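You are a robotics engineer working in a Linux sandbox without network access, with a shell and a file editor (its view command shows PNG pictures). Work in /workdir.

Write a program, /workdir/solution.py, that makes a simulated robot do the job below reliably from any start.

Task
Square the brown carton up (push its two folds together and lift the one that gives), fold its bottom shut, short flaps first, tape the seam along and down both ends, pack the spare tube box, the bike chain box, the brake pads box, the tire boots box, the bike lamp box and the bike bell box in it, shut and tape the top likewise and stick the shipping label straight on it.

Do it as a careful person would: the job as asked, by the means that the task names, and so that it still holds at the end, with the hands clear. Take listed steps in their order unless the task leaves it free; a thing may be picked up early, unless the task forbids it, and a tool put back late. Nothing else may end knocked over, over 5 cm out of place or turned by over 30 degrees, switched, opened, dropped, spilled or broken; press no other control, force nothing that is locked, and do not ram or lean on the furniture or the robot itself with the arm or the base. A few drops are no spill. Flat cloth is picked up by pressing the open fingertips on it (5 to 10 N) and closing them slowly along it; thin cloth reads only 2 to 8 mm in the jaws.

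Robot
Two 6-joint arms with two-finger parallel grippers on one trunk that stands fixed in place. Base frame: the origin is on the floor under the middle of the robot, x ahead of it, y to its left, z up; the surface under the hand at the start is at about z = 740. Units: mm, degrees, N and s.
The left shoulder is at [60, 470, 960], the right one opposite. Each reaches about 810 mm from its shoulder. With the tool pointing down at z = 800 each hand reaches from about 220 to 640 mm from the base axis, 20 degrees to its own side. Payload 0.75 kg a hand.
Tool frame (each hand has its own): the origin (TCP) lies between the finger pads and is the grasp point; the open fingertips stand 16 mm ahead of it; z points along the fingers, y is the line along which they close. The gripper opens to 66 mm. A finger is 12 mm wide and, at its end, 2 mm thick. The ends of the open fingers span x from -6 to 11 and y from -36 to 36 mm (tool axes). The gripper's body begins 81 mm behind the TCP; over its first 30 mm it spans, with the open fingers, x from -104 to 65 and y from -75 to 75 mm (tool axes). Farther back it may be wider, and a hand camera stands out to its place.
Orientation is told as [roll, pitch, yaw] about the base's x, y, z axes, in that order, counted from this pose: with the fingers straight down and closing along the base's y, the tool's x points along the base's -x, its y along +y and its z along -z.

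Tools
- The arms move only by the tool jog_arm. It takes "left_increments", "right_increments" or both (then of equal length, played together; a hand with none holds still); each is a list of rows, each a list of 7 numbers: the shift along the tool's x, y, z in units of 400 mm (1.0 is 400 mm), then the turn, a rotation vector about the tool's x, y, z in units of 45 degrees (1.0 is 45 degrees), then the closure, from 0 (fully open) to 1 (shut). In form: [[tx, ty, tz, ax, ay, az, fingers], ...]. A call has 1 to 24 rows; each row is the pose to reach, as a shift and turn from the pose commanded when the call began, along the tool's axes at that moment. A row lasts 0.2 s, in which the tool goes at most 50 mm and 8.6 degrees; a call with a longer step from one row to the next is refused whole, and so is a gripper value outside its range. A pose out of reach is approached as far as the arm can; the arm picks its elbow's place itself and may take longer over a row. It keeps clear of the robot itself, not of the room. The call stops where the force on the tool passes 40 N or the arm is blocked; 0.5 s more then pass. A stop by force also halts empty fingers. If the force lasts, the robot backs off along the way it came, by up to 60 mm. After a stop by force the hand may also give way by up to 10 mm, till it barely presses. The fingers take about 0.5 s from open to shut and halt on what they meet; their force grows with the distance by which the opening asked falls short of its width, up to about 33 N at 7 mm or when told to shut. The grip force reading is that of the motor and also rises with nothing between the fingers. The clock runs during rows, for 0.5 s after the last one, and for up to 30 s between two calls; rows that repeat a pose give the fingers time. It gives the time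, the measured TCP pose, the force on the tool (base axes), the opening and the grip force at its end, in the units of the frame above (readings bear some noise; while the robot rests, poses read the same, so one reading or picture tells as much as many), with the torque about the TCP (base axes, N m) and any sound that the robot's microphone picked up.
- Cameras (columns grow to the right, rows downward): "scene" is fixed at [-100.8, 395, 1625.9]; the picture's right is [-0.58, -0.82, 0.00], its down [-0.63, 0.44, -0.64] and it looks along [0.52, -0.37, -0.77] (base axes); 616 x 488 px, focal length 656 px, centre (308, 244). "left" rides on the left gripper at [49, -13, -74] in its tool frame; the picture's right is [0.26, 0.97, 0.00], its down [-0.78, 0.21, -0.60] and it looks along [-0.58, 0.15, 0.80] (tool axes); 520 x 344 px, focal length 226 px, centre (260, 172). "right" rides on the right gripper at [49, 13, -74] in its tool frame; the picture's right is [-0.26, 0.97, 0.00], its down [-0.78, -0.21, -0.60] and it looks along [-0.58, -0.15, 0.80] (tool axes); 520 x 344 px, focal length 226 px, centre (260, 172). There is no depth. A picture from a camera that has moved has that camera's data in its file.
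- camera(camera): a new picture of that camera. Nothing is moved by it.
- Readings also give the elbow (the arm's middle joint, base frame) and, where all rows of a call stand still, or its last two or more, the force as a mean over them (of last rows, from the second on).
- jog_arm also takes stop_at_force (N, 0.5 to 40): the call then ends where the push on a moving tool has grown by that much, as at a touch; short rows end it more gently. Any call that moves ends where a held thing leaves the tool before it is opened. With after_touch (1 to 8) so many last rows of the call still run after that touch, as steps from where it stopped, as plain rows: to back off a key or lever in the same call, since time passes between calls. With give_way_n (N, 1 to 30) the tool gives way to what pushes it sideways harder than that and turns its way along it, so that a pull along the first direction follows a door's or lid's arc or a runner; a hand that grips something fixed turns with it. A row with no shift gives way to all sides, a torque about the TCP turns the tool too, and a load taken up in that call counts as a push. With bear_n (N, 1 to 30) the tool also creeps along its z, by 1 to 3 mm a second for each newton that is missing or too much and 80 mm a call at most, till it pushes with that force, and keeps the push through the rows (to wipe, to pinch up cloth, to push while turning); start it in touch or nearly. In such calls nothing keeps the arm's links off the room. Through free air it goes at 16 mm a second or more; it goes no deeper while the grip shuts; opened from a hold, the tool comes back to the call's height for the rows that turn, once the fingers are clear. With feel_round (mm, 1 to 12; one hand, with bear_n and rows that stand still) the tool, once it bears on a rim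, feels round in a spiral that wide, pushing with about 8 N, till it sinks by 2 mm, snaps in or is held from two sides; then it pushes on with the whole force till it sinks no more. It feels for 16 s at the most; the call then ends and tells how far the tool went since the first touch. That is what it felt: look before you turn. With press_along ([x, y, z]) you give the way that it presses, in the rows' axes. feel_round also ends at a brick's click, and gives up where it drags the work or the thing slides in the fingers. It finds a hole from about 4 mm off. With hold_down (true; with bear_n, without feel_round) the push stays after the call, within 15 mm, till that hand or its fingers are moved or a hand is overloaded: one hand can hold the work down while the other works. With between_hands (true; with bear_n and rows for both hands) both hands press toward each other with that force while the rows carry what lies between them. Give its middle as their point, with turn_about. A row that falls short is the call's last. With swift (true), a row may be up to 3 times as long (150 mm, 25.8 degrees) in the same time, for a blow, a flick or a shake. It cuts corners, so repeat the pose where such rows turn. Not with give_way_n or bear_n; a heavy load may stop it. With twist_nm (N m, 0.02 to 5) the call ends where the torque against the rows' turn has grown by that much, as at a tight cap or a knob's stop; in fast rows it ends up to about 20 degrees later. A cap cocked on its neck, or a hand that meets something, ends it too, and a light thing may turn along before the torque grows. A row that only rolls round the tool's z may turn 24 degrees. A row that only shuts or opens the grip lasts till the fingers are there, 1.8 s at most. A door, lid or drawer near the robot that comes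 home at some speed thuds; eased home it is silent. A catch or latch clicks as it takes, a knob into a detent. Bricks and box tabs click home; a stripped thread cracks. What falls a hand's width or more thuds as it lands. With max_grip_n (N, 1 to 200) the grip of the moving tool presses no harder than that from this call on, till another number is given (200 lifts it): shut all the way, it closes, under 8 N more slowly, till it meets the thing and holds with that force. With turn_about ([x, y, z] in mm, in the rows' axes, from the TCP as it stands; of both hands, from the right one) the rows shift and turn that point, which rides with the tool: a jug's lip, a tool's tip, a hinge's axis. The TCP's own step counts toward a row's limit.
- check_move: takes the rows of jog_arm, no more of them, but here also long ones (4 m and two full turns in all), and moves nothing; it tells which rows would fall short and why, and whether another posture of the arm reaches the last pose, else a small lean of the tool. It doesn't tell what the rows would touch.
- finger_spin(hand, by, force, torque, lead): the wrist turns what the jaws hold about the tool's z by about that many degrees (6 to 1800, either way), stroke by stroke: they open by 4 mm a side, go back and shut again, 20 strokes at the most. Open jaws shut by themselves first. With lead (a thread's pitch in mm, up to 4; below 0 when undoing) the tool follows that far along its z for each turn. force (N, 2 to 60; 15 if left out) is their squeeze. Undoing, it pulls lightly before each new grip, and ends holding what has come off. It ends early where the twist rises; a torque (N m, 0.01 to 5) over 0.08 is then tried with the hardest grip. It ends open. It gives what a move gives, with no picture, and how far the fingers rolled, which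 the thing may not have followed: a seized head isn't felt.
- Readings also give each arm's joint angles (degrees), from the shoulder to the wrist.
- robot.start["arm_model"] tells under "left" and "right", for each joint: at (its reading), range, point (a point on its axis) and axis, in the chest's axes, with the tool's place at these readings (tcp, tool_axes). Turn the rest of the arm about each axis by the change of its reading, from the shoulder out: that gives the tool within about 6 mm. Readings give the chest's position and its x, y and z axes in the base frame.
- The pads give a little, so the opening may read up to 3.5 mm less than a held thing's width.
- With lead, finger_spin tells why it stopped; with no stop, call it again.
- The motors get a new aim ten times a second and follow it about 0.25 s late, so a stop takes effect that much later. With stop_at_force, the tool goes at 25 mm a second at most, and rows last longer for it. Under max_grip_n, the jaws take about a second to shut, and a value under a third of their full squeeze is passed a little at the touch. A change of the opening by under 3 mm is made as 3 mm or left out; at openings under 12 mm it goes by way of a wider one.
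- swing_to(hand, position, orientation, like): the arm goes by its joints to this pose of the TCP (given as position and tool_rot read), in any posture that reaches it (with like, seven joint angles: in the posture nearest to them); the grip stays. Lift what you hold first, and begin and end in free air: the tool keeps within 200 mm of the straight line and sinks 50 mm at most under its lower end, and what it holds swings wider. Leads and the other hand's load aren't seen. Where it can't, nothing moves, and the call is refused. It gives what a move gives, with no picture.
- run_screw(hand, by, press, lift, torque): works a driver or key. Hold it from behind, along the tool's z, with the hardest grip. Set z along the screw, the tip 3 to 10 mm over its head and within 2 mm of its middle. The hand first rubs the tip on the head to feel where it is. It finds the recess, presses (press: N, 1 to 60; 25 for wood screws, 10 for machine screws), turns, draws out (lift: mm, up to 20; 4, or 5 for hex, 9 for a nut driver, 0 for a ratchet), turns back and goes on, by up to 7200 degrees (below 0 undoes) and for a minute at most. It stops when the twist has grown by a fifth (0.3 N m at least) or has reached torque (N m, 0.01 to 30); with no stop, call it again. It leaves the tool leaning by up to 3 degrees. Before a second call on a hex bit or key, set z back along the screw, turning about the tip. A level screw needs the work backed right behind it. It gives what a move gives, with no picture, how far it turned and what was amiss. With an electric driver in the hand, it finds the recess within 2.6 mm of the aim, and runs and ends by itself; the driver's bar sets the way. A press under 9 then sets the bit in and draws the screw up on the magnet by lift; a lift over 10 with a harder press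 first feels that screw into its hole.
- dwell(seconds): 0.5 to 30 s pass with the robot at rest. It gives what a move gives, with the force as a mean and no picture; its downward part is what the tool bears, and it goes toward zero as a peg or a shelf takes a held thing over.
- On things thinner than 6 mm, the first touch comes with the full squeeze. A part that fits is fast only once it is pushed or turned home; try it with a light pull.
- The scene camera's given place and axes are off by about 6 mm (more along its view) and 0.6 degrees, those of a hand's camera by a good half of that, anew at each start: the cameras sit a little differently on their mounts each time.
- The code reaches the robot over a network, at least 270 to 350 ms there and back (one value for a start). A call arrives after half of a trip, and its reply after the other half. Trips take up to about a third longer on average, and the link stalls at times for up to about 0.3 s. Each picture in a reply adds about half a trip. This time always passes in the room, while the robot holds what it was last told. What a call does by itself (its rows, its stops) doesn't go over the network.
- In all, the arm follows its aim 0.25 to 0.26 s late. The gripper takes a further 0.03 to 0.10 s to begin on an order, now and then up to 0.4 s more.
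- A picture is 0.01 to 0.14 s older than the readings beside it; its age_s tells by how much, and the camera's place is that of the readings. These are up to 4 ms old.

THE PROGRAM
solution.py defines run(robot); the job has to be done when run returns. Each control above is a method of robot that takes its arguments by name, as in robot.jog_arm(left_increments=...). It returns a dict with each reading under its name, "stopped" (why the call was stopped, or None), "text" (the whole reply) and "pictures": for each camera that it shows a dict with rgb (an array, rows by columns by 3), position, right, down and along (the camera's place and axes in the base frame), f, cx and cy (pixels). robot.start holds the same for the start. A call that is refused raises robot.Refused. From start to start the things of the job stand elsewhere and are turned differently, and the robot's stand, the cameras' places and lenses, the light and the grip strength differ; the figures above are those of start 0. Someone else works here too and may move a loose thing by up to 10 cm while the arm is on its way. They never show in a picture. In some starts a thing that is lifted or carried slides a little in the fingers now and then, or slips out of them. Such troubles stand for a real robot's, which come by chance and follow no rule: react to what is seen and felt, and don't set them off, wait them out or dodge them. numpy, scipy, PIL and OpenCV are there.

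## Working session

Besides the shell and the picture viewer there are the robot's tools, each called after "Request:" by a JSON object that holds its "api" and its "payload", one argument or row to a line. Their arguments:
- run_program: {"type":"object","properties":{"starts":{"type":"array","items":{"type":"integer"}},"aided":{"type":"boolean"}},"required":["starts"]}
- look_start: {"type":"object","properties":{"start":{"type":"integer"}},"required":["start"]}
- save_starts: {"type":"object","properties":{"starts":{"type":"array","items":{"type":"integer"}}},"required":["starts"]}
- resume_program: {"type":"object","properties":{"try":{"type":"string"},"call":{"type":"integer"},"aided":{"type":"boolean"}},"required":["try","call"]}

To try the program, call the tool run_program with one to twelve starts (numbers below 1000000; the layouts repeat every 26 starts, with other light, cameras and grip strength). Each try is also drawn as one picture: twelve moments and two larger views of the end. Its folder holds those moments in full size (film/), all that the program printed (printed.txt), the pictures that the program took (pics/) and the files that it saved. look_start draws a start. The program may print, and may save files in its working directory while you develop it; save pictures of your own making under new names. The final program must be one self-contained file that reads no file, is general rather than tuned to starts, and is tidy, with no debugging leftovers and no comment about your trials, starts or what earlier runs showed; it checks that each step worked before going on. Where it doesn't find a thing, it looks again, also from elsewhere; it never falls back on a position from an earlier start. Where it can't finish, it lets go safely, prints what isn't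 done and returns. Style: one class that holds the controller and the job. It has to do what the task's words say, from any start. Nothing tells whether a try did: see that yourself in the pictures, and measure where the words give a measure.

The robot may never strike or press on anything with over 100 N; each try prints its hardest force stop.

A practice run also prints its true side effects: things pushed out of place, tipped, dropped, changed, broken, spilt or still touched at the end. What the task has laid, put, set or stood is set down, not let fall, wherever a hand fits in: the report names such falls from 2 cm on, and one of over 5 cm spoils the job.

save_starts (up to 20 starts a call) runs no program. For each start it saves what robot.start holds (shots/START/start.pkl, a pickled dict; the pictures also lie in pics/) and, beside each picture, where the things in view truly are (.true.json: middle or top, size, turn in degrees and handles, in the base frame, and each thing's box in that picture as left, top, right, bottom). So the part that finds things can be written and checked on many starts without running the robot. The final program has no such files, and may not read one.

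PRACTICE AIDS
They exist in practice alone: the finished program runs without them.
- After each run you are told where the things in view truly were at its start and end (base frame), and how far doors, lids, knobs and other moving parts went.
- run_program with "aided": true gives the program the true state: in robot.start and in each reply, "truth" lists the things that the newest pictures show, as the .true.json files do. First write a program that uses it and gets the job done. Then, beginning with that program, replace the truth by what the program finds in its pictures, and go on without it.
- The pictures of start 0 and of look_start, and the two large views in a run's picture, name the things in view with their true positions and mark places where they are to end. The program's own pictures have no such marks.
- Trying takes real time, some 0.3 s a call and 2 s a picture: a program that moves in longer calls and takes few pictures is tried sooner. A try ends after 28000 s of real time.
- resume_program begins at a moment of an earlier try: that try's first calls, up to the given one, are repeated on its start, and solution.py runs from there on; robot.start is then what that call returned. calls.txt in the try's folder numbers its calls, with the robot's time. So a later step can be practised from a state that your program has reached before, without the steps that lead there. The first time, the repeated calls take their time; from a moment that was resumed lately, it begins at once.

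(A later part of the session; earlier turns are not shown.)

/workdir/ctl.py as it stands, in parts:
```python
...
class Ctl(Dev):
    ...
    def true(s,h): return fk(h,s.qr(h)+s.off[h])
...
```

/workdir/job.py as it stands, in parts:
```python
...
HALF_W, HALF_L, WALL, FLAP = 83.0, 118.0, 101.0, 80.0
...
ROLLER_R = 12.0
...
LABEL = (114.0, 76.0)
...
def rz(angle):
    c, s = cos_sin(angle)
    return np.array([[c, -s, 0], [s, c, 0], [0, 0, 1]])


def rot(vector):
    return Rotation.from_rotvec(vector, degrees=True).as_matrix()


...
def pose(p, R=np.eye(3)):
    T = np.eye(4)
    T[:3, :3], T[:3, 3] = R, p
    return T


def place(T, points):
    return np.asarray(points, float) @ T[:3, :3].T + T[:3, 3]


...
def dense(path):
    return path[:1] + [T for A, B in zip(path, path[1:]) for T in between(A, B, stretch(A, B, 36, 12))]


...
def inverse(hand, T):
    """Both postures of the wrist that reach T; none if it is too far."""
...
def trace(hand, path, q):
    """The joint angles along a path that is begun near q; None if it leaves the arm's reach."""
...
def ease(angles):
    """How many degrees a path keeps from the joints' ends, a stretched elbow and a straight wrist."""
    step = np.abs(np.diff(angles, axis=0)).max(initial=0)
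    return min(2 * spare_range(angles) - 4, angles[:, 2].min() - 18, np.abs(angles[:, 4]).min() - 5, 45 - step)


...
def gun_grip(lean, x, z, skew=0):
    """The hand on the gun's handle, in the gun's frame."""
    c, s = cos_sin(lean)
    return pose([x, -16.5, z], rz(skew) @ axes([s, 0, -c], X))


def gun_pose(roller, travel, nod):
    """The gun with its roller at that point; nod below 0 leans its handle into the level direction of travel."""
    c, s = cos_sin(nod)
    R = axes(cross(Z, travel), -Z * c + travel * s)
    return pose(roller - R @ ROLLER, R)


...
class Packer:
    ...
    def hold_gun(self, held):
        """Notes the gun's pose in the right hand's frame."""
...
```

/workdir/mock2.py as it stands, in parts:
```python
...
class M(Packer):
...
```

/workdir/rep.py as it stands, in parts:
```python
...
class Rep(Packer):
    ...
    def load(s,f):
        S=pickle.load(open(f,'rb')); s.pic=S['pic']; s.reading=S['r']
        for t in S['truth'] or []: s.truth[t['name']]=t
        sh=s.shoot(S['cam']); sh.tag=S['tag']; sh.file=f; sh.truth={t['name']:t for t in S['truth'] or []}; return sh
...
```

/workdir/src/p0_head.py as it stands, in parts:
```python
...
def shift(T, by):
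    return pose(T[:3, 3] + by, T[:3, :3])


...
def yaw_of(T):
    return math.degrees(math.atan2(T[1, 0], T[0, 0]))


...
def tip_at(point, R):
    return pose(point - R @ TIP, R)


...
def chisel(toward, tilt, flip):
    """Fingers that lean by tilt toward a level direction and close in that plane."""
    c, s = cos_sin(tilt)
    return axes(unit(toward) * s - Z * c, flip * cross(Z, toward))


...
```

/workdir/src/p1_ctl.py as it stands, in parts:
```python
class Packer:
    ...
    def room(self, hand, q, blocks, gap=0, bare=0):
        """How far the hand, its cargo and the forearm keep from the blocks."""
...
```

```bash
cd /workdir && sed -n 300,570p src/p3_job.py; cat devjob.py; cat mock2.py; cat x.py; cat last.sh
```

```text
            self.go({'left': shift(take.path[1], 90 * Z)}, 12)
            check()
            self.travel('left', put.q)
            check()
            self.go({'left': shift(put.path[1], 25 * Z)}, 12)
            self.go({'left': put.path[1]}, 4, hold=1)
        finally:
            arm.cargo = arm.load = None
            self.go(grip={'left': 1 - (width + 8) / 66}, hold=4, max_grip_n=200)
        self.go({'left': shift(put.path[1], 30 * Z)}, 6)
        self.go({'left': put.path[0]}, 20)

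    def bring_nearer(self, name):
        """Sets a box down where the hand can take it from straight above."""
        blocks, shape = self.world(name, 'table', 'drop'), shell(*np.outer(BOXES[name], [-0.5, 0.5]), 20)
        spots = [pose([x, y, TABLE + BOXES[name][2] / 2], rz(yaw)) for x in self.station + np.arange(-30, 150, 30)
                 for y in range(170, 500, 30) for yaw in (0, -30)]
        for spot in sorted(spots, key=lambda T: T[0, 3] / 20 - min(distance(place(T, shape), blocks), 45))[:10]:
            with contextlib.suppress(RuntimeError):
                self.plan_box(name, spot, 90)
                break
        self.move_box(name, spot, 90)
        self.set_box(name, spot)

    def stow(self, name):
        inside = self.carton @ pose([0, 0, 0], rz(0 if self.sides(X)['right'][0] > 0 else 180))
        (x, y, floor), (_, width, height) = STOWAGE[name], BOXES[name]
        tilt = 25 * np.sign(y)
        c, s = cos_sin(abs(tilt))
        goal = inside @ pose([x, y, floor + 1.5 + height / 2 * c + width / 2 * s], rx(tilt))
        try:
            score = self.plan_box(name, goal, 85 - floor)[0]
        except RuntimeError:
            score = 0
        if score < 3:
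            self.bring_nearer(name)
        self.move_box(name, goal, 85 - floor)
        self.set_box(name, inside @ pose([x, y, floor + height / 2]))
        self.check_box(name)

    def pack(self):
        self.slide_to(-25, -55)
        self.splay()
        for name in STOWAGE:
            self.attempt(self.stow, name, tries=4)
        for name in BOXES:
            del self.things[name]

    # -------------------------------------------------------------------------------------------------- taping

    def gun_postures(self, gun):
        """The right arm's postures high over, just over and on the handle of the gun as it lies."""
        for skew in (0, -3, 3, -6, 6, -10, 10):
            for q in inverse('right', gun @ gun_grip(40, GRIP_X, GRIP_Z, skew)):
                above = [nudged('right', q, by * Z - back * gun[:3, 0]) for by, back in ((170, 10), (60, 15))]
                if spare_range(np.array(above + [q]) - self.arms['right'].offset) > 5:
                    return above + [q]
        raise RuntimeError('the tape gun is out of reach')

    def take_gun(self):
        """Grips the gun's handle close to the roll, so that its end comes to rest under the hand, and lifts it."""
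        self.set_grip(0, 'right')
        for _ in range(4):
            was = self.gun
            self.travel('right', self.gun_postures(was)[0])
            self.find('tape gun', self.see_gun, 'right', [self.shoot('right'), self.shoot('scene')])
            if alike(was, self.gun, 8, 4):
                break
        high, over, on = self.gun_postures(self.gun)
        self.set_grip(0.15, 'right')
        self.travel('right', high)
        self.bend('right', over, 20)
        self.bend('right', on, 6)
        self.go(grip={'right': 1}, hold=5)
        self.hold_gun(inv(gun_grip(50, GRIP_X - 2, GRIP_Z - 4)))
        del self.things['gun']
        self.bend('right', over, 6)
        self.bend('right', high, 14)

    def put_gun_back(self):
        high, over, on = self.gun_postures(self.gun)
        self.travel('right', high)
        self.bend('right', over, 14)
        self.bend('right', on, 5)
        self.hold_gun(None)
        self.go(grip={'right': 0.15}, hold=5)
        self.bend('right', over, 10)
        self.bend('right', high, 20)
        self.things['gun'] = gun_blocks(self.gun)

    def hold_gun(self, held):
        """Notes the gun's pose in the right hand's frame."""
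        arm, self.held = self.arms['right'], held
        if held is None:
            arm.load, arm.contact, arm.cargo = None, TIP, None
            return
        arm.load, arm.contact = (0.3, place(held, [10, 0, 0])), place(held, ROLLER)
        arm.cargo = np.vstack([place(T, shell(*np.c_[-half, half], 20)) for T, half in gun_blocks(held)])

    def press_top(self, ways, force, gap):
        """The left hand bears on the long flaps, by the best of the ways."""
        plan = self.plan('left', ways, self.world(*CARTON) + self.other_arm('left'), gap)
        self.go(grip={'left': 0 if gap else 1})
        self.travel('left', plan.q)
        self.go({'left': plan.path[1:]}, 8)
        self.go(push={'left': -force * Z}, rows=3)
        return plan.path[0]

    def tape(self):
        """Lays one strip up the far end, along the seam and down the near end, and cuts it there."""
        top = shift(self.carton if self.carton[1, 1] > 0 else self.carton @ pose([0, 0, 0], rz(180)), 1.5 * Z)
        across, along = top[:3, 0], top[:3, 1]
        end = HALF_L + ROLLER_R

        def hand(y, z, nod):
            return gun_pose(place(top, [0, y, z]), along, nod) @ inv(self.held)

        def roll(marks, forward, down, speed=5):
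            self.go({'right': [hand(*mark) for mark in marks]}, speed, 3, push={'right': forward * along - down * Z})

        far, near = 36, -60
        course = [(-end - 45, 60, 5), (-end - 20, -24, far), (-end, -24, far), (-end, 0, far - 6), (-HALF_L, 12, 15),
                  (-20, 12, -20), (HALF_L - 15, 12, -45), (end, -40, near), (end, -40, -25), (end + 30, -30, -25),
                  (end + 30, 60, -25)]
        plan = self.plan('right', {0: [hand(*mark) for mark in course]}, [], least=-4)
        self.park('left')
        self.travel('right', plan.q)
        self.look_at_gun()
        ways = {tilt: [tip_at(place(top, [0, y, z]), fork(-along, tilt)) for y, z in ((150, 70), (90, 80), (90, 3))]
                for tilt in (25, 35, 45)}
        self.press_top(ways, 14, 66)
        self.set_carton(self.carton, self.short, 90)
        roll(course[1:2], 0, 0, 15)
        roll(course[2:3], 0, 0, 3)
        roll(course[2:3], 10, 0)
        roll([(-end, 2, far - 4)], 10, -2)
        self.debug('far up')
        roll([(-end, 14, far - 10)], 4, -2, 3)
        roll([(-end + 6, 20, 20), (-110, 18, 15)], 0, 0, 3)
        roll([(-110, 12, 10)], 1, 10, 2)
        self.debug('over')
        roll([(-30, 12, -8)], 2, 10)
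        self.debug('mid')
        held = self.aim('left')
        self.go({'left': shift(held, 15 * Z)}, 5, push={'left': np.zeros(3)})
        self.go({'left': [shift(held, 50 * along + 25 * Z), shift(held, 100 * along + 60 * Z)]}, 15)
        ways = {(yaw, flip): [touching(place(top, [50, -30, 0]), Z, chisel(rz(yaw) @ -across, 47, flip), off)
                              for off in (50, 0)] for yaw in (-30, -15, 0, 15, 30) for flip in (1, -1)}
        above = self.press_top(ways, 14, 0)
        self.debug('hold')
        roll([(20, 12, -20)], 2, 11)
        roll([(60, 12, -30)], 2, 11)
        roll([(100, 12, -40)], 1, 12)
        self.debug('edge')
        roll([(HALF_L - 4, 12, -42)], 0, 12, 3)
        roll([(HALF_L - 2, 13, -48)], 0, 0, 1)
        roll([(HALF_L + 4, 15, near)], 0, 0, 3)
        roll([(end + 4, 8, near)], 0, 0, 3)
        roll([(end + 2, -4, near)], 0, 0, 3)
        roll([(end, -5, near)], -9, 0, 1)
        self.debug('round')
        roll([(end, -20, near)], -9, 1)
        _, y, z = place(inv(top) @ self.where('right') @ self.held, ROLLER)
        last = -20 - (TAB + z - 1.15 * (end - y))
        roll([(end, last, near)], -9, 1, 3)
        self.debug('down')
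        for nod in (-50, -45, -40, -35, -30, -25):
            roll([(end + max(0, nod + 38) * 0.4, last + 5, nod)], -5, 0)
        roll(course[9:], 0, 0, 10)
        self.go({'left': above}, 10, push={'left': np.zeros(3)})

    # ------------------------------------------------------------------------------------------------ the label

    def plan_peel(self):
        label = self.label
        ahead, ways = label[:3, 0], {}
        for dip, side, flip in itertools.product((25, 35), range(-80, 81, 10), (1, -1)):
            R = rot(dip * label[:3, 1]) @ rz(side) @ chisel(ahead, 90, flip)
            grip = tip_at(place(label, [-LABEL[0] / 2 + 12, 0, 0]), R)
            ways[dip, side, flip] = [shift(grip, up * Z - back * ahead)
                                     for back, up in ((35, 0), (0, 0), (0, 12), (0, 30), (10, 55), (20, 90), (20, 140))]
        for most in (0, 20, 40):
            with contextlib.suppress(RuntimeError):
                some = {key: way for key, way in ways.items() if abs(key[1]) <= most}
                return self.plan('right', some, self.world('feeder', 'label'), 24, least=8 - most / 5)
        raise RuntimeError('the label is out of reach')

    def take_label(self):
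        """Pinches the label's free end and peels it off its feeder. Gives how the hand is turned on it."""
        for _ in range(4):
            was = self.label
            shot = self.face('right', was[:3, 3], [[x, y, -1] for x in (0, 0.5, 1) for y in (-0.5, 0)], 260)
            self.find('label', self.see_label, 'right', [shot])
            if alike(was, self.label, 8, 4):
                break
        plan = self.plan_peel()
        self.set_grip(0.62, 'right')
        self.travel('right', plan.q)
        self.go({'right': plan.path[1]}, 5, hold=1)
        self.go({'right': plan.path[2]}, 6, grip={'right': 0.85})
        self.go(grip={'right': 1}, hold=4)
        self.go({'right': plan.path[3:]}, 4)
        del self.things['label']
        return plan.key[1:]

    def stick_label(self, side, flip):
        """Lays the label down from its far end, along the seam, lets go and presses it on all over."""
        top = shift(self.carton if self.carton[1, 1] > 0 else self.carton @ pose([0, 0, 0], rz(180)), 1.5 * Z)
        spot, along = top @ pose([-33, 0, 0]), top[:3, 1]
        R = rot(-30 * top[:3, 0]) @ rz(side) @ chisel(along, 90, flip)
        arc = [tip_at(place(spot, [0, LABEL[0] / 2, 0] + 101 * rx(-angle) @ -Y), R) for angle in (40, 30, 20, 12, 5)]
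        plan = self.plan('right', {0: [shift(arc[0], 45 * Z), *arc]}, self.world(*CARTON))
        self.travel('right', plan.q)
        self.debug('over')
        self.go({'right': arc[0]}, 5)
        self.debug('touch')
        self.go({'right': arc[1:]}, 3)
        self.debug('laid')
        dabs = [(0, 44), (0, 22), (0, 0), (0, -22), (0, -44), (26, -44), (-26, -44), (-26, 0), (26, 0), (26, 44), (-26, 44)]
        ways = {(yaw, flip): [touching(place(spot, [x, y, 0]), Z, chisel(rz(yaw) @ -along, 47, flip), off)
                              for x, y, off in ((0, 44, 50), (0, 44, 0), (0, -44, 0))]
                for yaw in (-30, -15, 0, 15, 30) for flip in (1, -1)}
        plan = self.plan('left', ways, self.world(*CARTON))
        self.go(grip={'left': 1})
        self.travel('left', plan.q)
        for i, (x, y) in enumerate(dabs):
            on = touching(place(spot, [x, y, 0]), Z, plan.path[0][:3, :3])
            self.go({'left': shift(on, 14 * Z)}, 12)
            self.go({'left': on}, 4)
            self.go(push={'left': -9 * Z}, rows=3, hold=2)
            if i == 0:
                self.go(grip={'right': 0.85}, hold=4)
                self.debug('open')
                self.go({'right': [shift(arc[-1], -30 * along), shift(arc[-1], -70 * along + 30 * Z)]}, 4)
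                self.debug('away')
                self.park('right')
            self.go({'left': shift(on, 14 * Z)}, 5, push={'left': np.zeros(3)})
        self.go({'left': shift(on, 60 * Z)}, 12)

    # ----------------------------------------------------------------------------------------------------- the job

    def erect(self):
        self.station = max(400, self.edge + 100)
        self.make_room()
        self.square_up()
        self.carry(lambda: self.plan_tip(-36, WALL / 2), 10)
        self.find_carton()

    def shut(self, far_in, force):
        self.fold(Y, far_in)
        self.slide_to(-90, 53, force)
        self.fold(X, 90)

    def seal(self):
        self.take_gun()
        self.tape()
        self.park('left')
        self.put_gun_back()
        self.find_carton()

    def steps_of_job(self):
        yield 'survey', self.survey
        yield 'erect', self.erect
        yield 'bottom', lambda: self.shut(162, 4)
        yield 'tape1', self.seal
        yield 'over', lambda: (self.slide_to(-13, 0), self.turn_over())
        yield 'pack', self.pack
        yield 'top', lambda: (self.find_carton(), self.slide_to(-13, 0, 8), self.shut(148, 8))
        yield 'tape2', self.seal
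        yield 'label', lambda: (self.slide_to(-40, 0, 8), self.stick_label(*self.take_label()), self.park())
import pickle, os, sys, time, traceback
import job
from job import *
np.set_printoptions(precision=1, suppress=True, linewidth=200)
OFFS={21:{'left':[-1.15,-0.16,-0.11,2.59,1.3,3.33],'right':[-1.53,-0.29,0.52,3.99,-0.42,-3.84]},
      22:{'left':[-0.62,0.06,-0.26,-1.25,2.87,-0.75],'right':[-0.26,-0.12,-0.01,-0.72,1.18,2.84]},
      23:{'left':[-0.28,-0.19,0.19,-0.29,0.67,-1.9],'right':[-0.75,0.1,0.14,3.22,-0.68,5.45]}}
I4=np.eye(4)
def W21():
    W={'board':[block(I4,[740,20,850],[70,340,230])],'feeder':[block(I4,[505,-500,778],[140,120,76])],'gun':gun_blocks(pose([439,-351,769],rz(10)))}
    for n,(x,y) in zip(BOXES,((535,345),(525,240),(410,350),(405,245),(305,345),(305,240))):
        W[n]=[block(I4,[x,y,740+BOXES[n][2]/2],BOXES[n])]
    return W
SKIP=('robot','reading','logf','truth','n','verbose')
class Dev(Packer):
    def __init__(s,robot,state=None):
        s.logf=open('log.txt','a'); s.n=0; s.truth={}; s.verbose=1
        if 'left_position' not in robot.start: robot.start=robot.dwell(seconds=.5); s.n=1
        super().__init__(robot); s.note(robot.start)
        if state:
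            st=pickle.load(open('/workdir/runs/'+state+'.pkl','rb')); s.n+=st.pop('calls'); s.__dict__.update(st); s.log('resumed',state)
    def known(s,st=21):
        for h in HANDS: s.arms[h].offset=np.array(OFFS[st][h]); s.arms[h].q=s.joints(h)+s.arms[h].offset
        s.things.update(W21()); s.flat=pose([405,35,740]); s.gun=s.gun_home=pose([439,-351,769],rz(10))
    def log(s,*a): print(*a,file=s.logf,flush=True)
    def save(s,name):
        pickle.dump(dict({k:v for k,v in s.__dict__.items() if k not in SKIP},calls=s.n),open(name+'.pkl','wb')); s.log('SAVED',name,'call',s.n)
    def note(s,r):
        for t in r.get('truth',[]): s.truth[t['name']]=t
    def call(s,name,**k):
        s.n+=1
        try: r=super().call(name,**k)
        except s.robot.Refused as e: s.n-=1; name=='swing_to' or s.log('  refused',name,e); raise
        s.note(r)
        if r.get('heard') and name!='jog_arm': s.log('  heard',name,r['heard'])
        if name=='camera':
            cam=k['camera']; pickle.dump(dict(pic=r['pictures'][cam],r={k:v for k,v in s.reading.items() if k not in('pictures','truth')},truth=r.get('truth'),cam=cam,tag=getattr(s,'tag','')),open('shot_%03d_%s.pkl'%(s.n,cam),'wb'))
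        return r
    def status(s,h):
        if h=='right' and s.held is not None and s.carton is not None:
            return 'roller[%d %d %d]'%tuple(np.round(place(inv(s.carton)@s.where(h)@s.held,ROLLER)-1.5*Z))+'g%.1f'%s.gap(h)+' T%.2f'%norm(s.reading['right_ft_torque'])
        A,C=s.where(h),s.aim(h); f=lambda v:' '.join('%d'%round(x) for x in v)
        return '%s[%s]e[%s]F[%s]'%(h[0],f(place(A,TIP)),f(A[:3,3]-C[:3,3]),f(s.reading[h+'_wrist_force']))+('g%.0f'%s.gap(h) if 1<s.gap(h)<64 else '')
    def send(s,steps,options):
        k=len(s.sounds)
        try: return super().send(steps,options)
        finally:
            if s.verbose: s.log('#%d'%s.n,*[s.status(h) for h in steps],*s.sounds[k:])
    def plan(s,hand,ways,blocks,gap=0,bare=25,**k):
        p=super().plan(hand,ways,blocks,gap,bare,**k)
        if sys._getframe(1).f_code.co_name in ('plan_box',): return p
        A=trace(hand,dense(p.path),p.q)
        named={n:[b for b in B if any(b is c for c in blocks)] for n,B in s.things.items()}
        worst=min([(round(s.room(hand,q,B,gap,bare)),n,i) for n,B in named.items() if B for i,q in enumerate(A)]+[(99,)])
        s.log('  plan',hand[0],p.key,'%.0f ease %.0f'%(p.score,ease(A)),*worst,p.q.astype(int)); return p
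    def plan_box(s,name,goal,over):
        r=super().plan_box(name,goal,over); G=inv(s.boxes[name])@r[1].path[1]
        s.log('  box',name,'score %.0f take %.0f put %.0f lean %.0f'%(r[0],r[1].score,r[2].score,np.degrees(np.arccos(-G[2,2]))),place(G,TIP),r[1].q.astype(int),r[2].q.astype(int)); return r
    def angles(s):
        return ' '.join('%s=%d'%(''.join(w[0] if w!='back' else 'k' for w in n.split()[2:]),t['now']) for n,t in sorted(s.truth.items()) if 'now' in t)
    def see(s,tag='',cam='scene',*what):
        s.truth={}; s.tag=tag; s.call('camera',camera=cam); s.tag=''
        c=s.true_carton()
        g=s.truth.get('red tape gun'); G=s.held is not None and s.where('right')@s.held
        s.log('  see',s.n,tag,s.angles() if s.held is None else ' '.join(a for a in s.angles().split() if 'f' in a and a[0] in 'kf'),'' if c is None else 'off %s %.1f'%(c[1],c[2]),*(['gun',G[:3,:3].T@(g['centre']-G[:3,3]),g['tilt']] if g and s.held is not None else []),*[(n,s.truth[n]['centre'],s.truth[n]['yaw'],s.truth[n]['tilt']) for n in s.truth if any(w in n for w in what)])
    def true_carton(s,S=None):
        S=s.carton if S is None else S
        P=np.array([t['pivot'] if 'flap' in n else t['centre'] for n,t in s.truth.items() if n.startswith('brown carton') and 'inside' not in n])
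        if S is None or len(P)<3: return None
        M=np.array([o*(81.5 if o[0] else 116.5)+Z*z for o in (X,-X,Y,-Y) for z in ((0,-50.5,-101) if o[0] else (-3.5,-50.5,-97.5))]); c=place(S,-50.5*Z)
        f=lambda x:turn(shift(S,[x[0],x[1],x[3]]),rz(x[2]),c+[x[0],x[1],0])
        def res(x):
            D=P[:,None]-place(f(x),M); return D[np.arange(len(P)),norm(D,axis=2).argmin(1)].ravel()
        r=min((least_squares(res,[0,0,a,0]) for a in (0,-25,25)),key=lambda r:r.cost); return f(r.x),r.x,np.sqrt(np.mean(r.fun**2))
    def find_carton(s):
        s.see('find')
        t=s.truth.get('brown carton inside')
        if s.true_carton() is None and t and t['top'][2]<760:
            c=s.carton; T=turn(c,rz(wrap(t['yaw']+90-yaw_of(c),180)),c[:3,3]); T[:2,3]=t['top'][:2]; s.log('  inside',T[:3,3]-c[:3,3]); s.set_carton(T,s.short,s.long); return
        if s.true_carton() is None: s.park(); s.see('find')
        if s.true_carton() is None: s.log('  carton not in truth'); return
        T,x,_=s.true_carton(); s.set_carton(shift(T,-x[3]*Z),s.short,s.long)
    def debug(s,tag): s.see(tag,'scene'); s.save(tag.replace(' ','_'))
    def true_gun(s):
        t=s.truth.get('red tape gun')
        return t and np.array(t['centre'])
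    def gun_error(s):
        if s.true_gun() is not None and s.held is not None:
            G=s.where('right')@s.held; s.log('   gun centre off (gun axes)',G[:3,:3].T@(s.true_gun()-G[:3,3]))
    def fix_gun(s):
        s.see('','scene','gun'); G=s.where('right')@s.held; t=s.truth['red tape gun']
        f=lambda a:np.degrees(np.arccos((G[:3,:3]@ry(a))[2,2]))-t['tilt']; a=least_squares(lambda a:f(a[0]),[0.]).x[0]
        e=G[:3,:3].T@(s.true_gun()-G[:3,3]); s.log('   fix gun',e,a); s.hold_gun(s.held@pose(e*[1,0,1],ry(a)))
    def look_at_gun(s): s.fix_gun()
    def find_gun(s):
        s.see('gun'); t=s.truth.get('red tape gun')
        if not t: s.face('right',s.gun[:3,3],[unit([.5,0,-1])],300); s.see('gun','right'); t=s.truth.get('red tape gun')
        s.log('  gun',t)
        if t: s.gun=pose(t['centre'],rz(t['yaw']))
    def find_boxes(s):
        s.see('boxes'); s.boxes={}
        for n in BOXES: t=s.truth[n]; s.set_box(n,pose(t['centre'],rz(t['yaw'])))
    def check_box(s,n):
        s.see('packed','left')
        for m in BOXES:
            t=s.truth.get(m)
            if t and t['centre'][1]<170: s.log('     ',m,place(inv(s.boxes[m]),t['centre']),round(wrap(t['yaw']-yaw_of(s.boxes[m]),180)),t['tilt'],t['foot_top_z'])
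    def look_at_gun0(s):
        s.debug('gun'); s.see('gun','right')
class Mock(Dev):
    def debug(s,tag): pass
    def fix_gun(s): s.hold_gun(inv(gun_grip(51,-42,-8)))
    def __init__(s):
        class R: Refused=KeyError; start=pickle.load(open('/workdir/shots/21/start.pkl','rb'))
        s.logf=sys.stdout; s.n=0; s.sounds=[]; s.truth={}; s.verbose=0; Packer.__init__(s,R); s.known()
    def call(s,name,**k): s.n+=1; return {'stopped':None}
    def where(s,h): return s.aim(h)
    def gap(s,h): return 66*(1-s.arms[h].grip)
    def see(s,*a): pass
    def true_gun(s): return (s.where("right")@s.held)[:3,3]
    def save(s,n): s.log('--',n,s.n)
    def find_carton(s): pass
    def find_gun(s): pass
    def check_box(s,n): pass
    def find_boxes(s):
        s.boxes={}
        for n,y in zip(BOXES,(-4,3,5,-6,-86,-95)): s.set_box(n,s.things[n][0][0]@pose([0,0,0],rz(y)))
# offline planning of the whole job on surveyed layouts
import sys,pickle,time,traceback
from job import *
class M(Packer):
    def __init__(s,st):
        class R: Refused=KeyError; start=pickle.load(open('/workdir/shots/21/start.pkl','rb'))
        super().__init__(R); L=pickle.load(open(f'/workdir/lay/{st}.pkl','rb')); off=L.pop('off'); s.__dict__.update(L); s.n=0; s.notes=[]
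        for h in HANDS: a=s.arms[h]; a.offset=off[h]; a.q=WATCH.copy(); a.sent=forward(h,a.q)
    def call(s,name,**k): s.n+=1; return {'stopped':None}
    def where(s,h): return s.aim(h)
    def gap(s,h): return s.w if s.arms[h].grip==1 and s.w and h==s.wh else 66*(1-s.arms[h].grip)
    w=0
    def move_box(s,n,*a): s.w,s.wh=BOXES[n][1],'left'; super().move_box(n,*a); s.w=0
    def seal(s,*a): s.w,s.wh=22,'right'; super().seal(*a); s.w=0
    def bring_nearer(s,n): s.notes.append('NEAR'); super().bring_nearer(n)
    def hover(s,*a): r=super().hover(*a); s.notes.append('%d/%d'%(r[0].score,r[1].score)); return r
    def approach(s,*a): r=super().approach(*a); s.notes.append('%s %d/%d'%(sys._getframe(1).f_code.co_name[:2],r['left'].score,r['right'].score)); return r
    def plan(s,hand,*a,**k):
        r=super().plan(hand,*a,**k); f=sys._getframe(1).f_code.co_name
        if f in('tape','plan_tape','press_top','plan_peel','stick_label'): s.notes.append('%s %d'%(f[:6],r.score)+(str(r.key) if f=='plan_peel' else ''))
        if 'tape' in f: s.notes.append('room %d'%min(s.room(hand,q,s.world(*CARTON),22) for q in trace(hand,dense(r.path),r.q)))
        return r
    def carton_stays(s): return True
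    def nothing(s,*a,**k): return True
    survey=shoot=find=debug=note_fit=look_at_gun=check_box=nothing
if __name__=='__main__':
  for st in sys.argv[1:]:
    s=M(st); t=time.time(); out=[]
    try:
        for name,step in s.steps_of_job(): s.notes.append('|'+name); step()
    except RuntimeError as e: s.notes.append('FAIL %s in %s'%(e,[f.name for f in traceback.extract_tb(e.__traceback__)][-4:]))
    print(st,'%ds %d calls'%(time.time()-t,s.n),*s.notes[1:],flush=True)
from devjob import *
V=[[43,46,41,26,99,33],[78,52,34,-22,97,67],[21,-6,147,-90,-49,146],[20,24,90,-125,-73,-123],[35,-11,131,32,34,-55],[83,-7,134,-78,44,-93],[52,43,47,-15,76,-147],[34,23,64,-36,74,-157],[29,4,88,-35,94,-80]]
def run(robot):
    d=Dev(robot); d.verbose=0
    pickle.dump(robot.start,open('start.pkl','wb'))
    d.things['unseen']=[block(I4,[600,0,790],[800,1600,100]),block(I4,[800,0,880],[400,1600,280]),block(I4,[500,-650,1000],[1000,100,2000])]
    d.park(); d.see('park','scene')
    for h in HANDS:
        d.see('park',h)
        for q in V: d.travel(h,np.array(q,float)); d.see('cal',h)
        d.park(h)
    d.see('end','scene')
#!/bin/bash
# usage: last.sh [cols scale] : log + montage of the pictures of the newest run
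R=$(ls -d runs/*_* | sort | tail -1); echo $R; cat $R/log.txt | grep -v '^  shot' | cut -c1-${W:-260}; grep -A9 Traceback $R/printed.txt | tail -n 6
python3 - "$R" "${1:-4}" "${2:-0.85}" "${3:-}" <<'P'
import sys,glob,pickle,cv2,numpy as np
R,cols,sc=sys.argv[1],int(sys.argv[2]),float(sys.argv[3]); ims=[]
for f in sorted(glob.glob(R+'/shot_*.pkl')):
    S=pickle.load(open(f,'rb')); im=S['pic']['rgb'][:,:,::-1].copy()
    if S['cam']!='scene': im=im[::-1,::-1].copy()
    elif sys.argv[4]:
        x0,y0,x1,y1=map(int,sys.argv[4].split(',')); im=im[y0:y1,x0:x1]; im=cv2.resize(im,(520,int(520*im.shape[0]/im.shape[1])),interpolation=cv2.INTER_CUBIC)
    else: im=cv2.resize(im,(520,412),interpolation=cv2.INTER_AREA)
    im=cv2.resize(im,None,fx=sc,fy=sc,interpolation=cv2.INTER_CUBIC if sc>1 else cv2.INTER_AREA)
    cv2.putText(im,f.split('_')[-2]+' '+S['tag'],(3,14),0,0.5,(0,255,255),1); ims.append(im)
if ims:
    H=max(i.shape[0] for i in ims);W=max(i.shape[1] for i in ims)
    ims=[cv2.copyMakeBorder(i,0,H-i.shape[0],0,W-i.shape[1],0) for i in ims]
    while len(ims)%cols: ims.append(np.zeros_like(ims[0]))
    cv2.imwrite('v/a.png',np.vstack([np.hstack(ims[i:i+cols]) for i in range(0,len(ims),cols)]))
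P
```

```bash
cd /workdir; cat > t16.py <<'E'
from job import *
held=inv(gun_grip(50,-42,-8))
end=HALF_L+ROLLER_R
far,near=36,-60
course = [(-end - 45, 60, 5), (-end - 20, -24, far), (-end, -24, far), (-end, 0, far - 6), (-HALF_L, 12, 15),
                  (-20, 12, -20), (HALF_L - 15, 12, -45), (end, -40, near), (end, -40, -25), (end + 30, -30, -25),
                  (end + 30, 60, -25)]
def sc(x,y,yaw,z,verbose=False):
    top=pose([x,y,z],rz(yaw)); along=top[:3,1]
    path=dense([gun_pose(place(top,[0,a,b]),along,n)@inv(held) for a,b,n in course])
    best=-99
    for q in inverse('right',path[0]):
        A=trace('right',path,q)
        if A is not None:
            best=max(best,ease(A))
            if verbose: print(A.astype(int))
    return best
if __name__=='__main__':
  for z in (922.5,846):
    for x in (400,430,470):
        print('z',z,'x',x); print('    ',*['%4d'%y for y in range(-270,1,30)])
        for yaw in range(10,91,10): print('%4d'%yaw,*['%4d'%sc(x,y,yaw,z) for y in range(-270,1,30)])
E
python3 t16.py
```

```text
z 922.5 x 400
     -270 -240 -210 -180 -150 -120  -90  -60  -30    0
  10  -99  -99  -99  -99  -99  -99  -99  -99  -99  -99
  20   30   21  -99  -99  -99  -99  -99  -99  -99  -99
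  30   30   30   31   16  -99  -99  -99  -99  -99  -99
  40   30   30   31   31   32   15  -99  -99  -99  -99
  50   12   18   22   24   25   25   23    6  -99  -99
  60  -99  -99  -99  -99  -99  -99  -99  -99  -99  -99
  70  -99  -99  -99  -99  -99  -99  -99  -99  -99  -99
  80  -99  -99  -99  -99  -99  -99  -99  -99  -99  -99
  90  -99  -99  -99  -99  -99  -99  -99  -99  -99  -99
z 922.5 x 430
     -270 -240 -210 -180 -150 -120  -90  -60  -30    0
  10  -99  -99  -99  -99  -99  -99  -99  -99  -99  -99
  20   31   16  -99  -99  -99  -99  -99  -99  -99  -99
  30   31   31   31   14  -99  -99  -99  -99  -99  -99
  40   28   31   31   32   30   10  -99  -99  -99  -99
  50  -99  -99  -99  -99  -99  -99  -99  -99  -99  -99
  60  -99  -99  -99  -99  -99  -99  -99  -99  -99  -99
  70  -99  -99  -99  -99  -99  -99  -99  -99  -99  -99
  80  -99  -99  -99  -99  -99  -99  -99  -99  -99  -99
  90  -99  -99  -99  -99  -99  -99  -99  -99  -99  -99
z 922.5 x 470
     -270 -240 -210 -180 -150 -120  -90  -60  -30    0
  10  -99  -99  -99  -99  -99  -99  -99  -99  -99  -99
  20   30    5  -99  -99  -99  -99  -99  -99  -99  -99
  30   31   32   27    6  -99  -99  -99  -99  -99  -99
  40  -99  -99    9   14   17  -99  -99  -99  -99  -99
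  50  -99  -99  -99  -99  -99  -99  -99  -99  -99  -99
  60  -99  -99  -99  -99  -99  -99  -99  -99  -99  -99
  70  -99  -99  -99  -99  -99  -99  -99  -99  -99  -99
  80  -99  -99  -99  -99  -99  -99  -99  -99  -99  -99
  90  -99  -99  -99  -99  -99  -99  -99  -99  -99  -99
z 846 x 400
     -270 -240 -210 -180 -150 -120  -90  -60  -30    0
  10    4  -99  -99  -99  -99  -99  -99  -99  -99  -99
  20   25   22  -99  -99  -99  -99  -99  -99  -99  -99
  30   25   25   26   18  -99  -99  -99  -99  -99  -99
  40   24   25   26   28   28   17  -99  -99  -99  -99
  50   24   24   25   27   28   28   30   19  -99  -99
  60  -99  -99  -99  -99  -99  -99  -99  -99  -99  -99
  70  -99  -99  -99  -99  -99  -99  -99  -99  -99  -99
  80  -99  -99  -99  -99  -99  -99  -99  -99  -99  -99
  90  -99  -99  -99  -99  -99  -99  -99  -99  -99  -99
z 846 x 430
     -270 -240 -210 -180 -150 -120  -90  -60  -30    0
  10  -99  -99  -99  -99  -99  -99  -99  -99  -99  -99
  20   26   18  -99  -99  -99  -99  -99  -99  -99  -99
  30   26   27   27   16  -99  -99  -99  -99  -99  -99
  40   25   27   27   28   29   17  -99  -99  -99  -99
  50  -99    8   14   17   18   18   16   13  -99  -99
  60  -99  -99  -99  -99  -99  -99  -99  -99  -99  -99
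  70  -99  -99  -99  -99  -99  -99  -99  -99  -99  -99
  80  -99  -99  -99  -99  -99  -99  -99  -99  -99  -99
  90  -99  -99  -99  -99  -99  -99  -99  -99  -99  -99
z 846 x 470
     -270 -240 -210 -180 -150 -120  -90  -60  -30    0
  10  -99  -99  -99  -99  -99  -99  -99  -99  -99  -99
  20   27   11  -99  -99  -99  -99  -99  -99  -99  -99
  30   27   28   29   12  -99  -99  -99  -99  -99  -99
  40   16   22   26   29   30   15  -99  -99  -99  -99
  50  -99  -99  -99  -99  -99  -99  -99  -99  -99  -99
  60  -99  -99  -99  -99  -99  -99  -99  -99  -99  -99
  70  -99  -99  -99  -99  -99  -99  -99  -99  -99  -99
  80  -99  -99  -99  -99  -99  -99  -99  -99  -99  -99
  90  -99  -99  -99  -99  -99  -99  -99  -99  -99  -99
```

```bash
cd /workdir && cat > t17.py <<'E'
from mock2 import *
np.set_printoptions(precision=0,suppress=True)
s=M(8); print(s.label[:3,3],yaw_of(s.label),s.gun[:3,3],yaw_of(s.gun),s.edge)
label=s.label; ahead=label[:3,0]
for dip in (25,35,45,55):
  for flip in (1,-1):
    row=[]
    for side in range(-80,81,20):
        R = rot(dip * label[:3, 1]) @ rz(side) @ chisel(ahead, 90, flip)
        grip = tip_at(place(label, [-LABEL[0] / 2 + 12, 0, 0]), R)
        path=dense([shift(grip, up * Z - back * ahead) for back, up in ((35, 0), (0, 0), (0, 12), (0, 30), (10, 55), (20, 90), (20, 140))])
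        best=(-99,0,'')
        for q in inverse('right',path[0]):
            A=trace('right',path,q)
            if A is not None:
                r=min((s.room('right',a,B,24,25),n) for a in A for n,B in s.things.items() if n not in('label','flat'))
                best=max(best,(ease(A),*r))
        row.append('%3d/%3d %-4s'%(best[0],best[1],best[2][:4]))
    print(dip,'%2d'%flip,*row)
E
python3 t17.py; python3 - <<'E'
import json,glob
for st in range(22):
    T={}
    for f in glob.glob(f'/workdir/shots/{st}/pics/*.true.json'):
        J=json.load(open(f)); J=J if isinstance(J,list) else J.get('things',J)
        for t in J: T[t['name']]=t
    l=[t for n,t in T.items() if 'label' in n]; g=T.get('red tape gun')
    print(st,[(t['name'][:9],[round(v) for v in t.get('centre',t.get('top'))][:2],round(t['yaw'])) for t in l],g and ([round(v) for v in g['centre'][:2]],round(g['yaw'])))
E
```

```text
[ 380. -470.  815.] 5.605414267698757 [ 479. -314.  769.] 3.8667349735221346 228.0
25  1  39/  2 plat  38/ -6 plat  25/-20 plat   1/-24 plat  -2/-26 wall  20/-57 wall  36/-61 wall  39/-81 wall  34/-81 wall
25 -1  39/ -9 gun   38/ -6 plat  28/-12 plat   3/-20 plat  -3/-21 plat  17/-57 wall  36/-60 wall  38/-81 wall  34/-81 wall
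35  1  39/  6 gun   35/ -5 plat  28/-16 plat   2/-15 plat  -2/-13 plat  20/-48 wall  37/-49 wall  39/-81 wall  35/-81 wall
35 -1  39/-10 gun   38/ -3 gun   31/-14 plat   4/-15 plat  -3/-15 plat  17/-13 plat  37/-43 wall  36/-81 wall  34/-81 wall
45  1  21/  0 gun   34/ -4 plat  31/ -4 plat   8/ -3 plat   4/ -3 wall  24/-47 wall  38/-49 wall  39/-80 wall  36/-81 wall
45 -1  39/-19 tabl  38/  0 gun   34/ -3 plat  10/ -3 plat   0/  0 plat  22/  0 plat  37/-41 wall  21/-81 wall  20/-81 wall
55  1   5/  0 gun   34/  8 plat  37/  8 plat  18/ 11 plat   0/ -2 wall  31/-46 wall  38/-49 wall  39/-80 wall  36/-81 wall
55 -1  39/-28 tabl  38/ -1 gun   37/  8 plat  20/  9 plat -10/ 15 plat  30/ 17 plat  38/-39 wall  21/-81 wall   0/-81 wall
0 [('shipping ', [506, -535], -88)] None
1 [('shipping ', [459, -549], -89)] None
2 [('shipping ', [473, -516], -128)] None
3 [('shipping ', [599, -524], -119)] None
4 [('shipping ', [520, -547], -79)] None
5 [('shipping ', [551, -533], -85)] None
6 [('shipping ', [447, -522], -81)] None
7 [('shipping ', [732, -474], -87)] None
8 [('shipping ', [377, -475], -85)] None
9 [('shipping ', [566, -507], -101)] None
10 [('shipping ', [549, -493], -67)] None
11 [('shipping ', [515, -530], -79)] None
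12 [('shipping ', [519, -506], -93)] None
13 [('shipping ', [428, -542], -89)] None
14 [('shipping ', [430, -526], -104)] None
15 [('shipping ', [388, -531], -103)] None
16 [('shipping ', [404, -506], -99)] None
17 [('shipping ', [653, -534], -81)] None
18 [('shipping ', [472, -487], -123)] None
19 [('shipping ', [505, -514], -111)] None
20 [('shipping ', [474, -511], -90)] None
21 [('shipping ', [490, -500], -90)] None
```

```bash
cd /workdir && cat > t18.py <<'E'
from mock2 import *
from t16 import course,held
np.set_printoptions(precision=0,suppress=True)
for st,P in ((21,[(400,-90,53),(400,-120,45),(380,-100,50)]),(7,[(468,-90,53),(450,-150,40),(455,-130,45)]),(3,[(420,-100,50),(405,-130,45)])):
  s=M(st); s.hold_gun(held)
  for x,y,yaw in P:
   for z in (922.5,846):
    top=pose([x,y,z],rz(yaw)); along=top[:3,1]
    path=dense([gun_pose(place(top,[0,a,b]),along,n)@inv(held) for a,b,n in course])
    for q in inverse('right',path[0]):
        A=trace('right',path,q)
        if A is not None and ease(A)>-5:
            r=sorted((min((round(s.room('right',a,B,22,25)),i) for i,a in enumerate(A)),n) for n,B in s.things.items() if n not in('gun','flat'))
            print(st,x,y,yaw,z,'ease %d'%ease(A),len(A),r[:4])
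E
python3 t18.py
```

```text
21 400 -90 53 922.5 ease 7 34 [((30, 5), 'back'), ((87, 30), 'platform'), ((125, 25), 'table'), ((138, 25), 'drop')]
21 400 -90 53 846 ease 25 34 [((1, 4), 'back'), ((41, 25), 'platform'), ((41, 27), 'table'), ((68, 28), 'drop')]
21 400 -120 45 922.5 ease 30 34 [((68, 5), 'back'), ((98, 30), 'platform'), ((125, 25), 'table'), ((133, 5), 'feeder')]
21 400 -120 45 846 ease 29 34 [((41, 27), 'table'), ((47, 25), 'platform'), ((65, 3), 'back'), ((76, 28), 'drop')]
21 380 -100 50 922.5 ease 32 34 [((51, 5), 'back'), ((73, 30), 'platform'), ((125, 25), 'table'), ((132, 25), 'drop')]
21 380 -100 50 846 ease 29 34 [((32, 25), 'platform'), ((38, 4), 'back'), ((41, 27), 'table'), ((57, 27), 'drop')]
7 450 -150 40 922.5 ease 27 34 [((73, 5), 'wall'), ((77, 5), 'back'), ((123, 25), 'platform'), ((125, 25), 'table')]
7 450 -150 40 846 ease 29 34 [((41, 27), 'table'), ((42, 27), 'drop'), ((47, 25), 'platform'), ((56, 5), 'back')]
7 455 -130 45 846 ease 22 34 [((41, 5), 'back'), ((41, 27), 'table'), ((42, 27), 'drop'), ((47, 25), 'platform')]
3 420 -100 50 922.5 ease 5 34 [((108, 25), 'platform'), ((125, 25), 'table'), ((126, 25), 'drop'), ((146, 5), 'back')]
3 420 -100 50 846 ease 25 34 [((41, 27), 'table'), ((42, 27), 'drop'), ((47, 25), 'platform'), ((139, 5), 'back')]
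3 405 -130 45 922.5 ease 32 34 [((103, 25), 'platform'), ((125, 25), 'table'), ((126, 25), 'drop'), ((134, 5), 'feeder')]
3 405 -130 45 846 ease 29 34 [((41, 27), 'table'), ((42, 27), 'drop'), ((47, 25), 'platform'), ((93, 5), 'feeder')]
```

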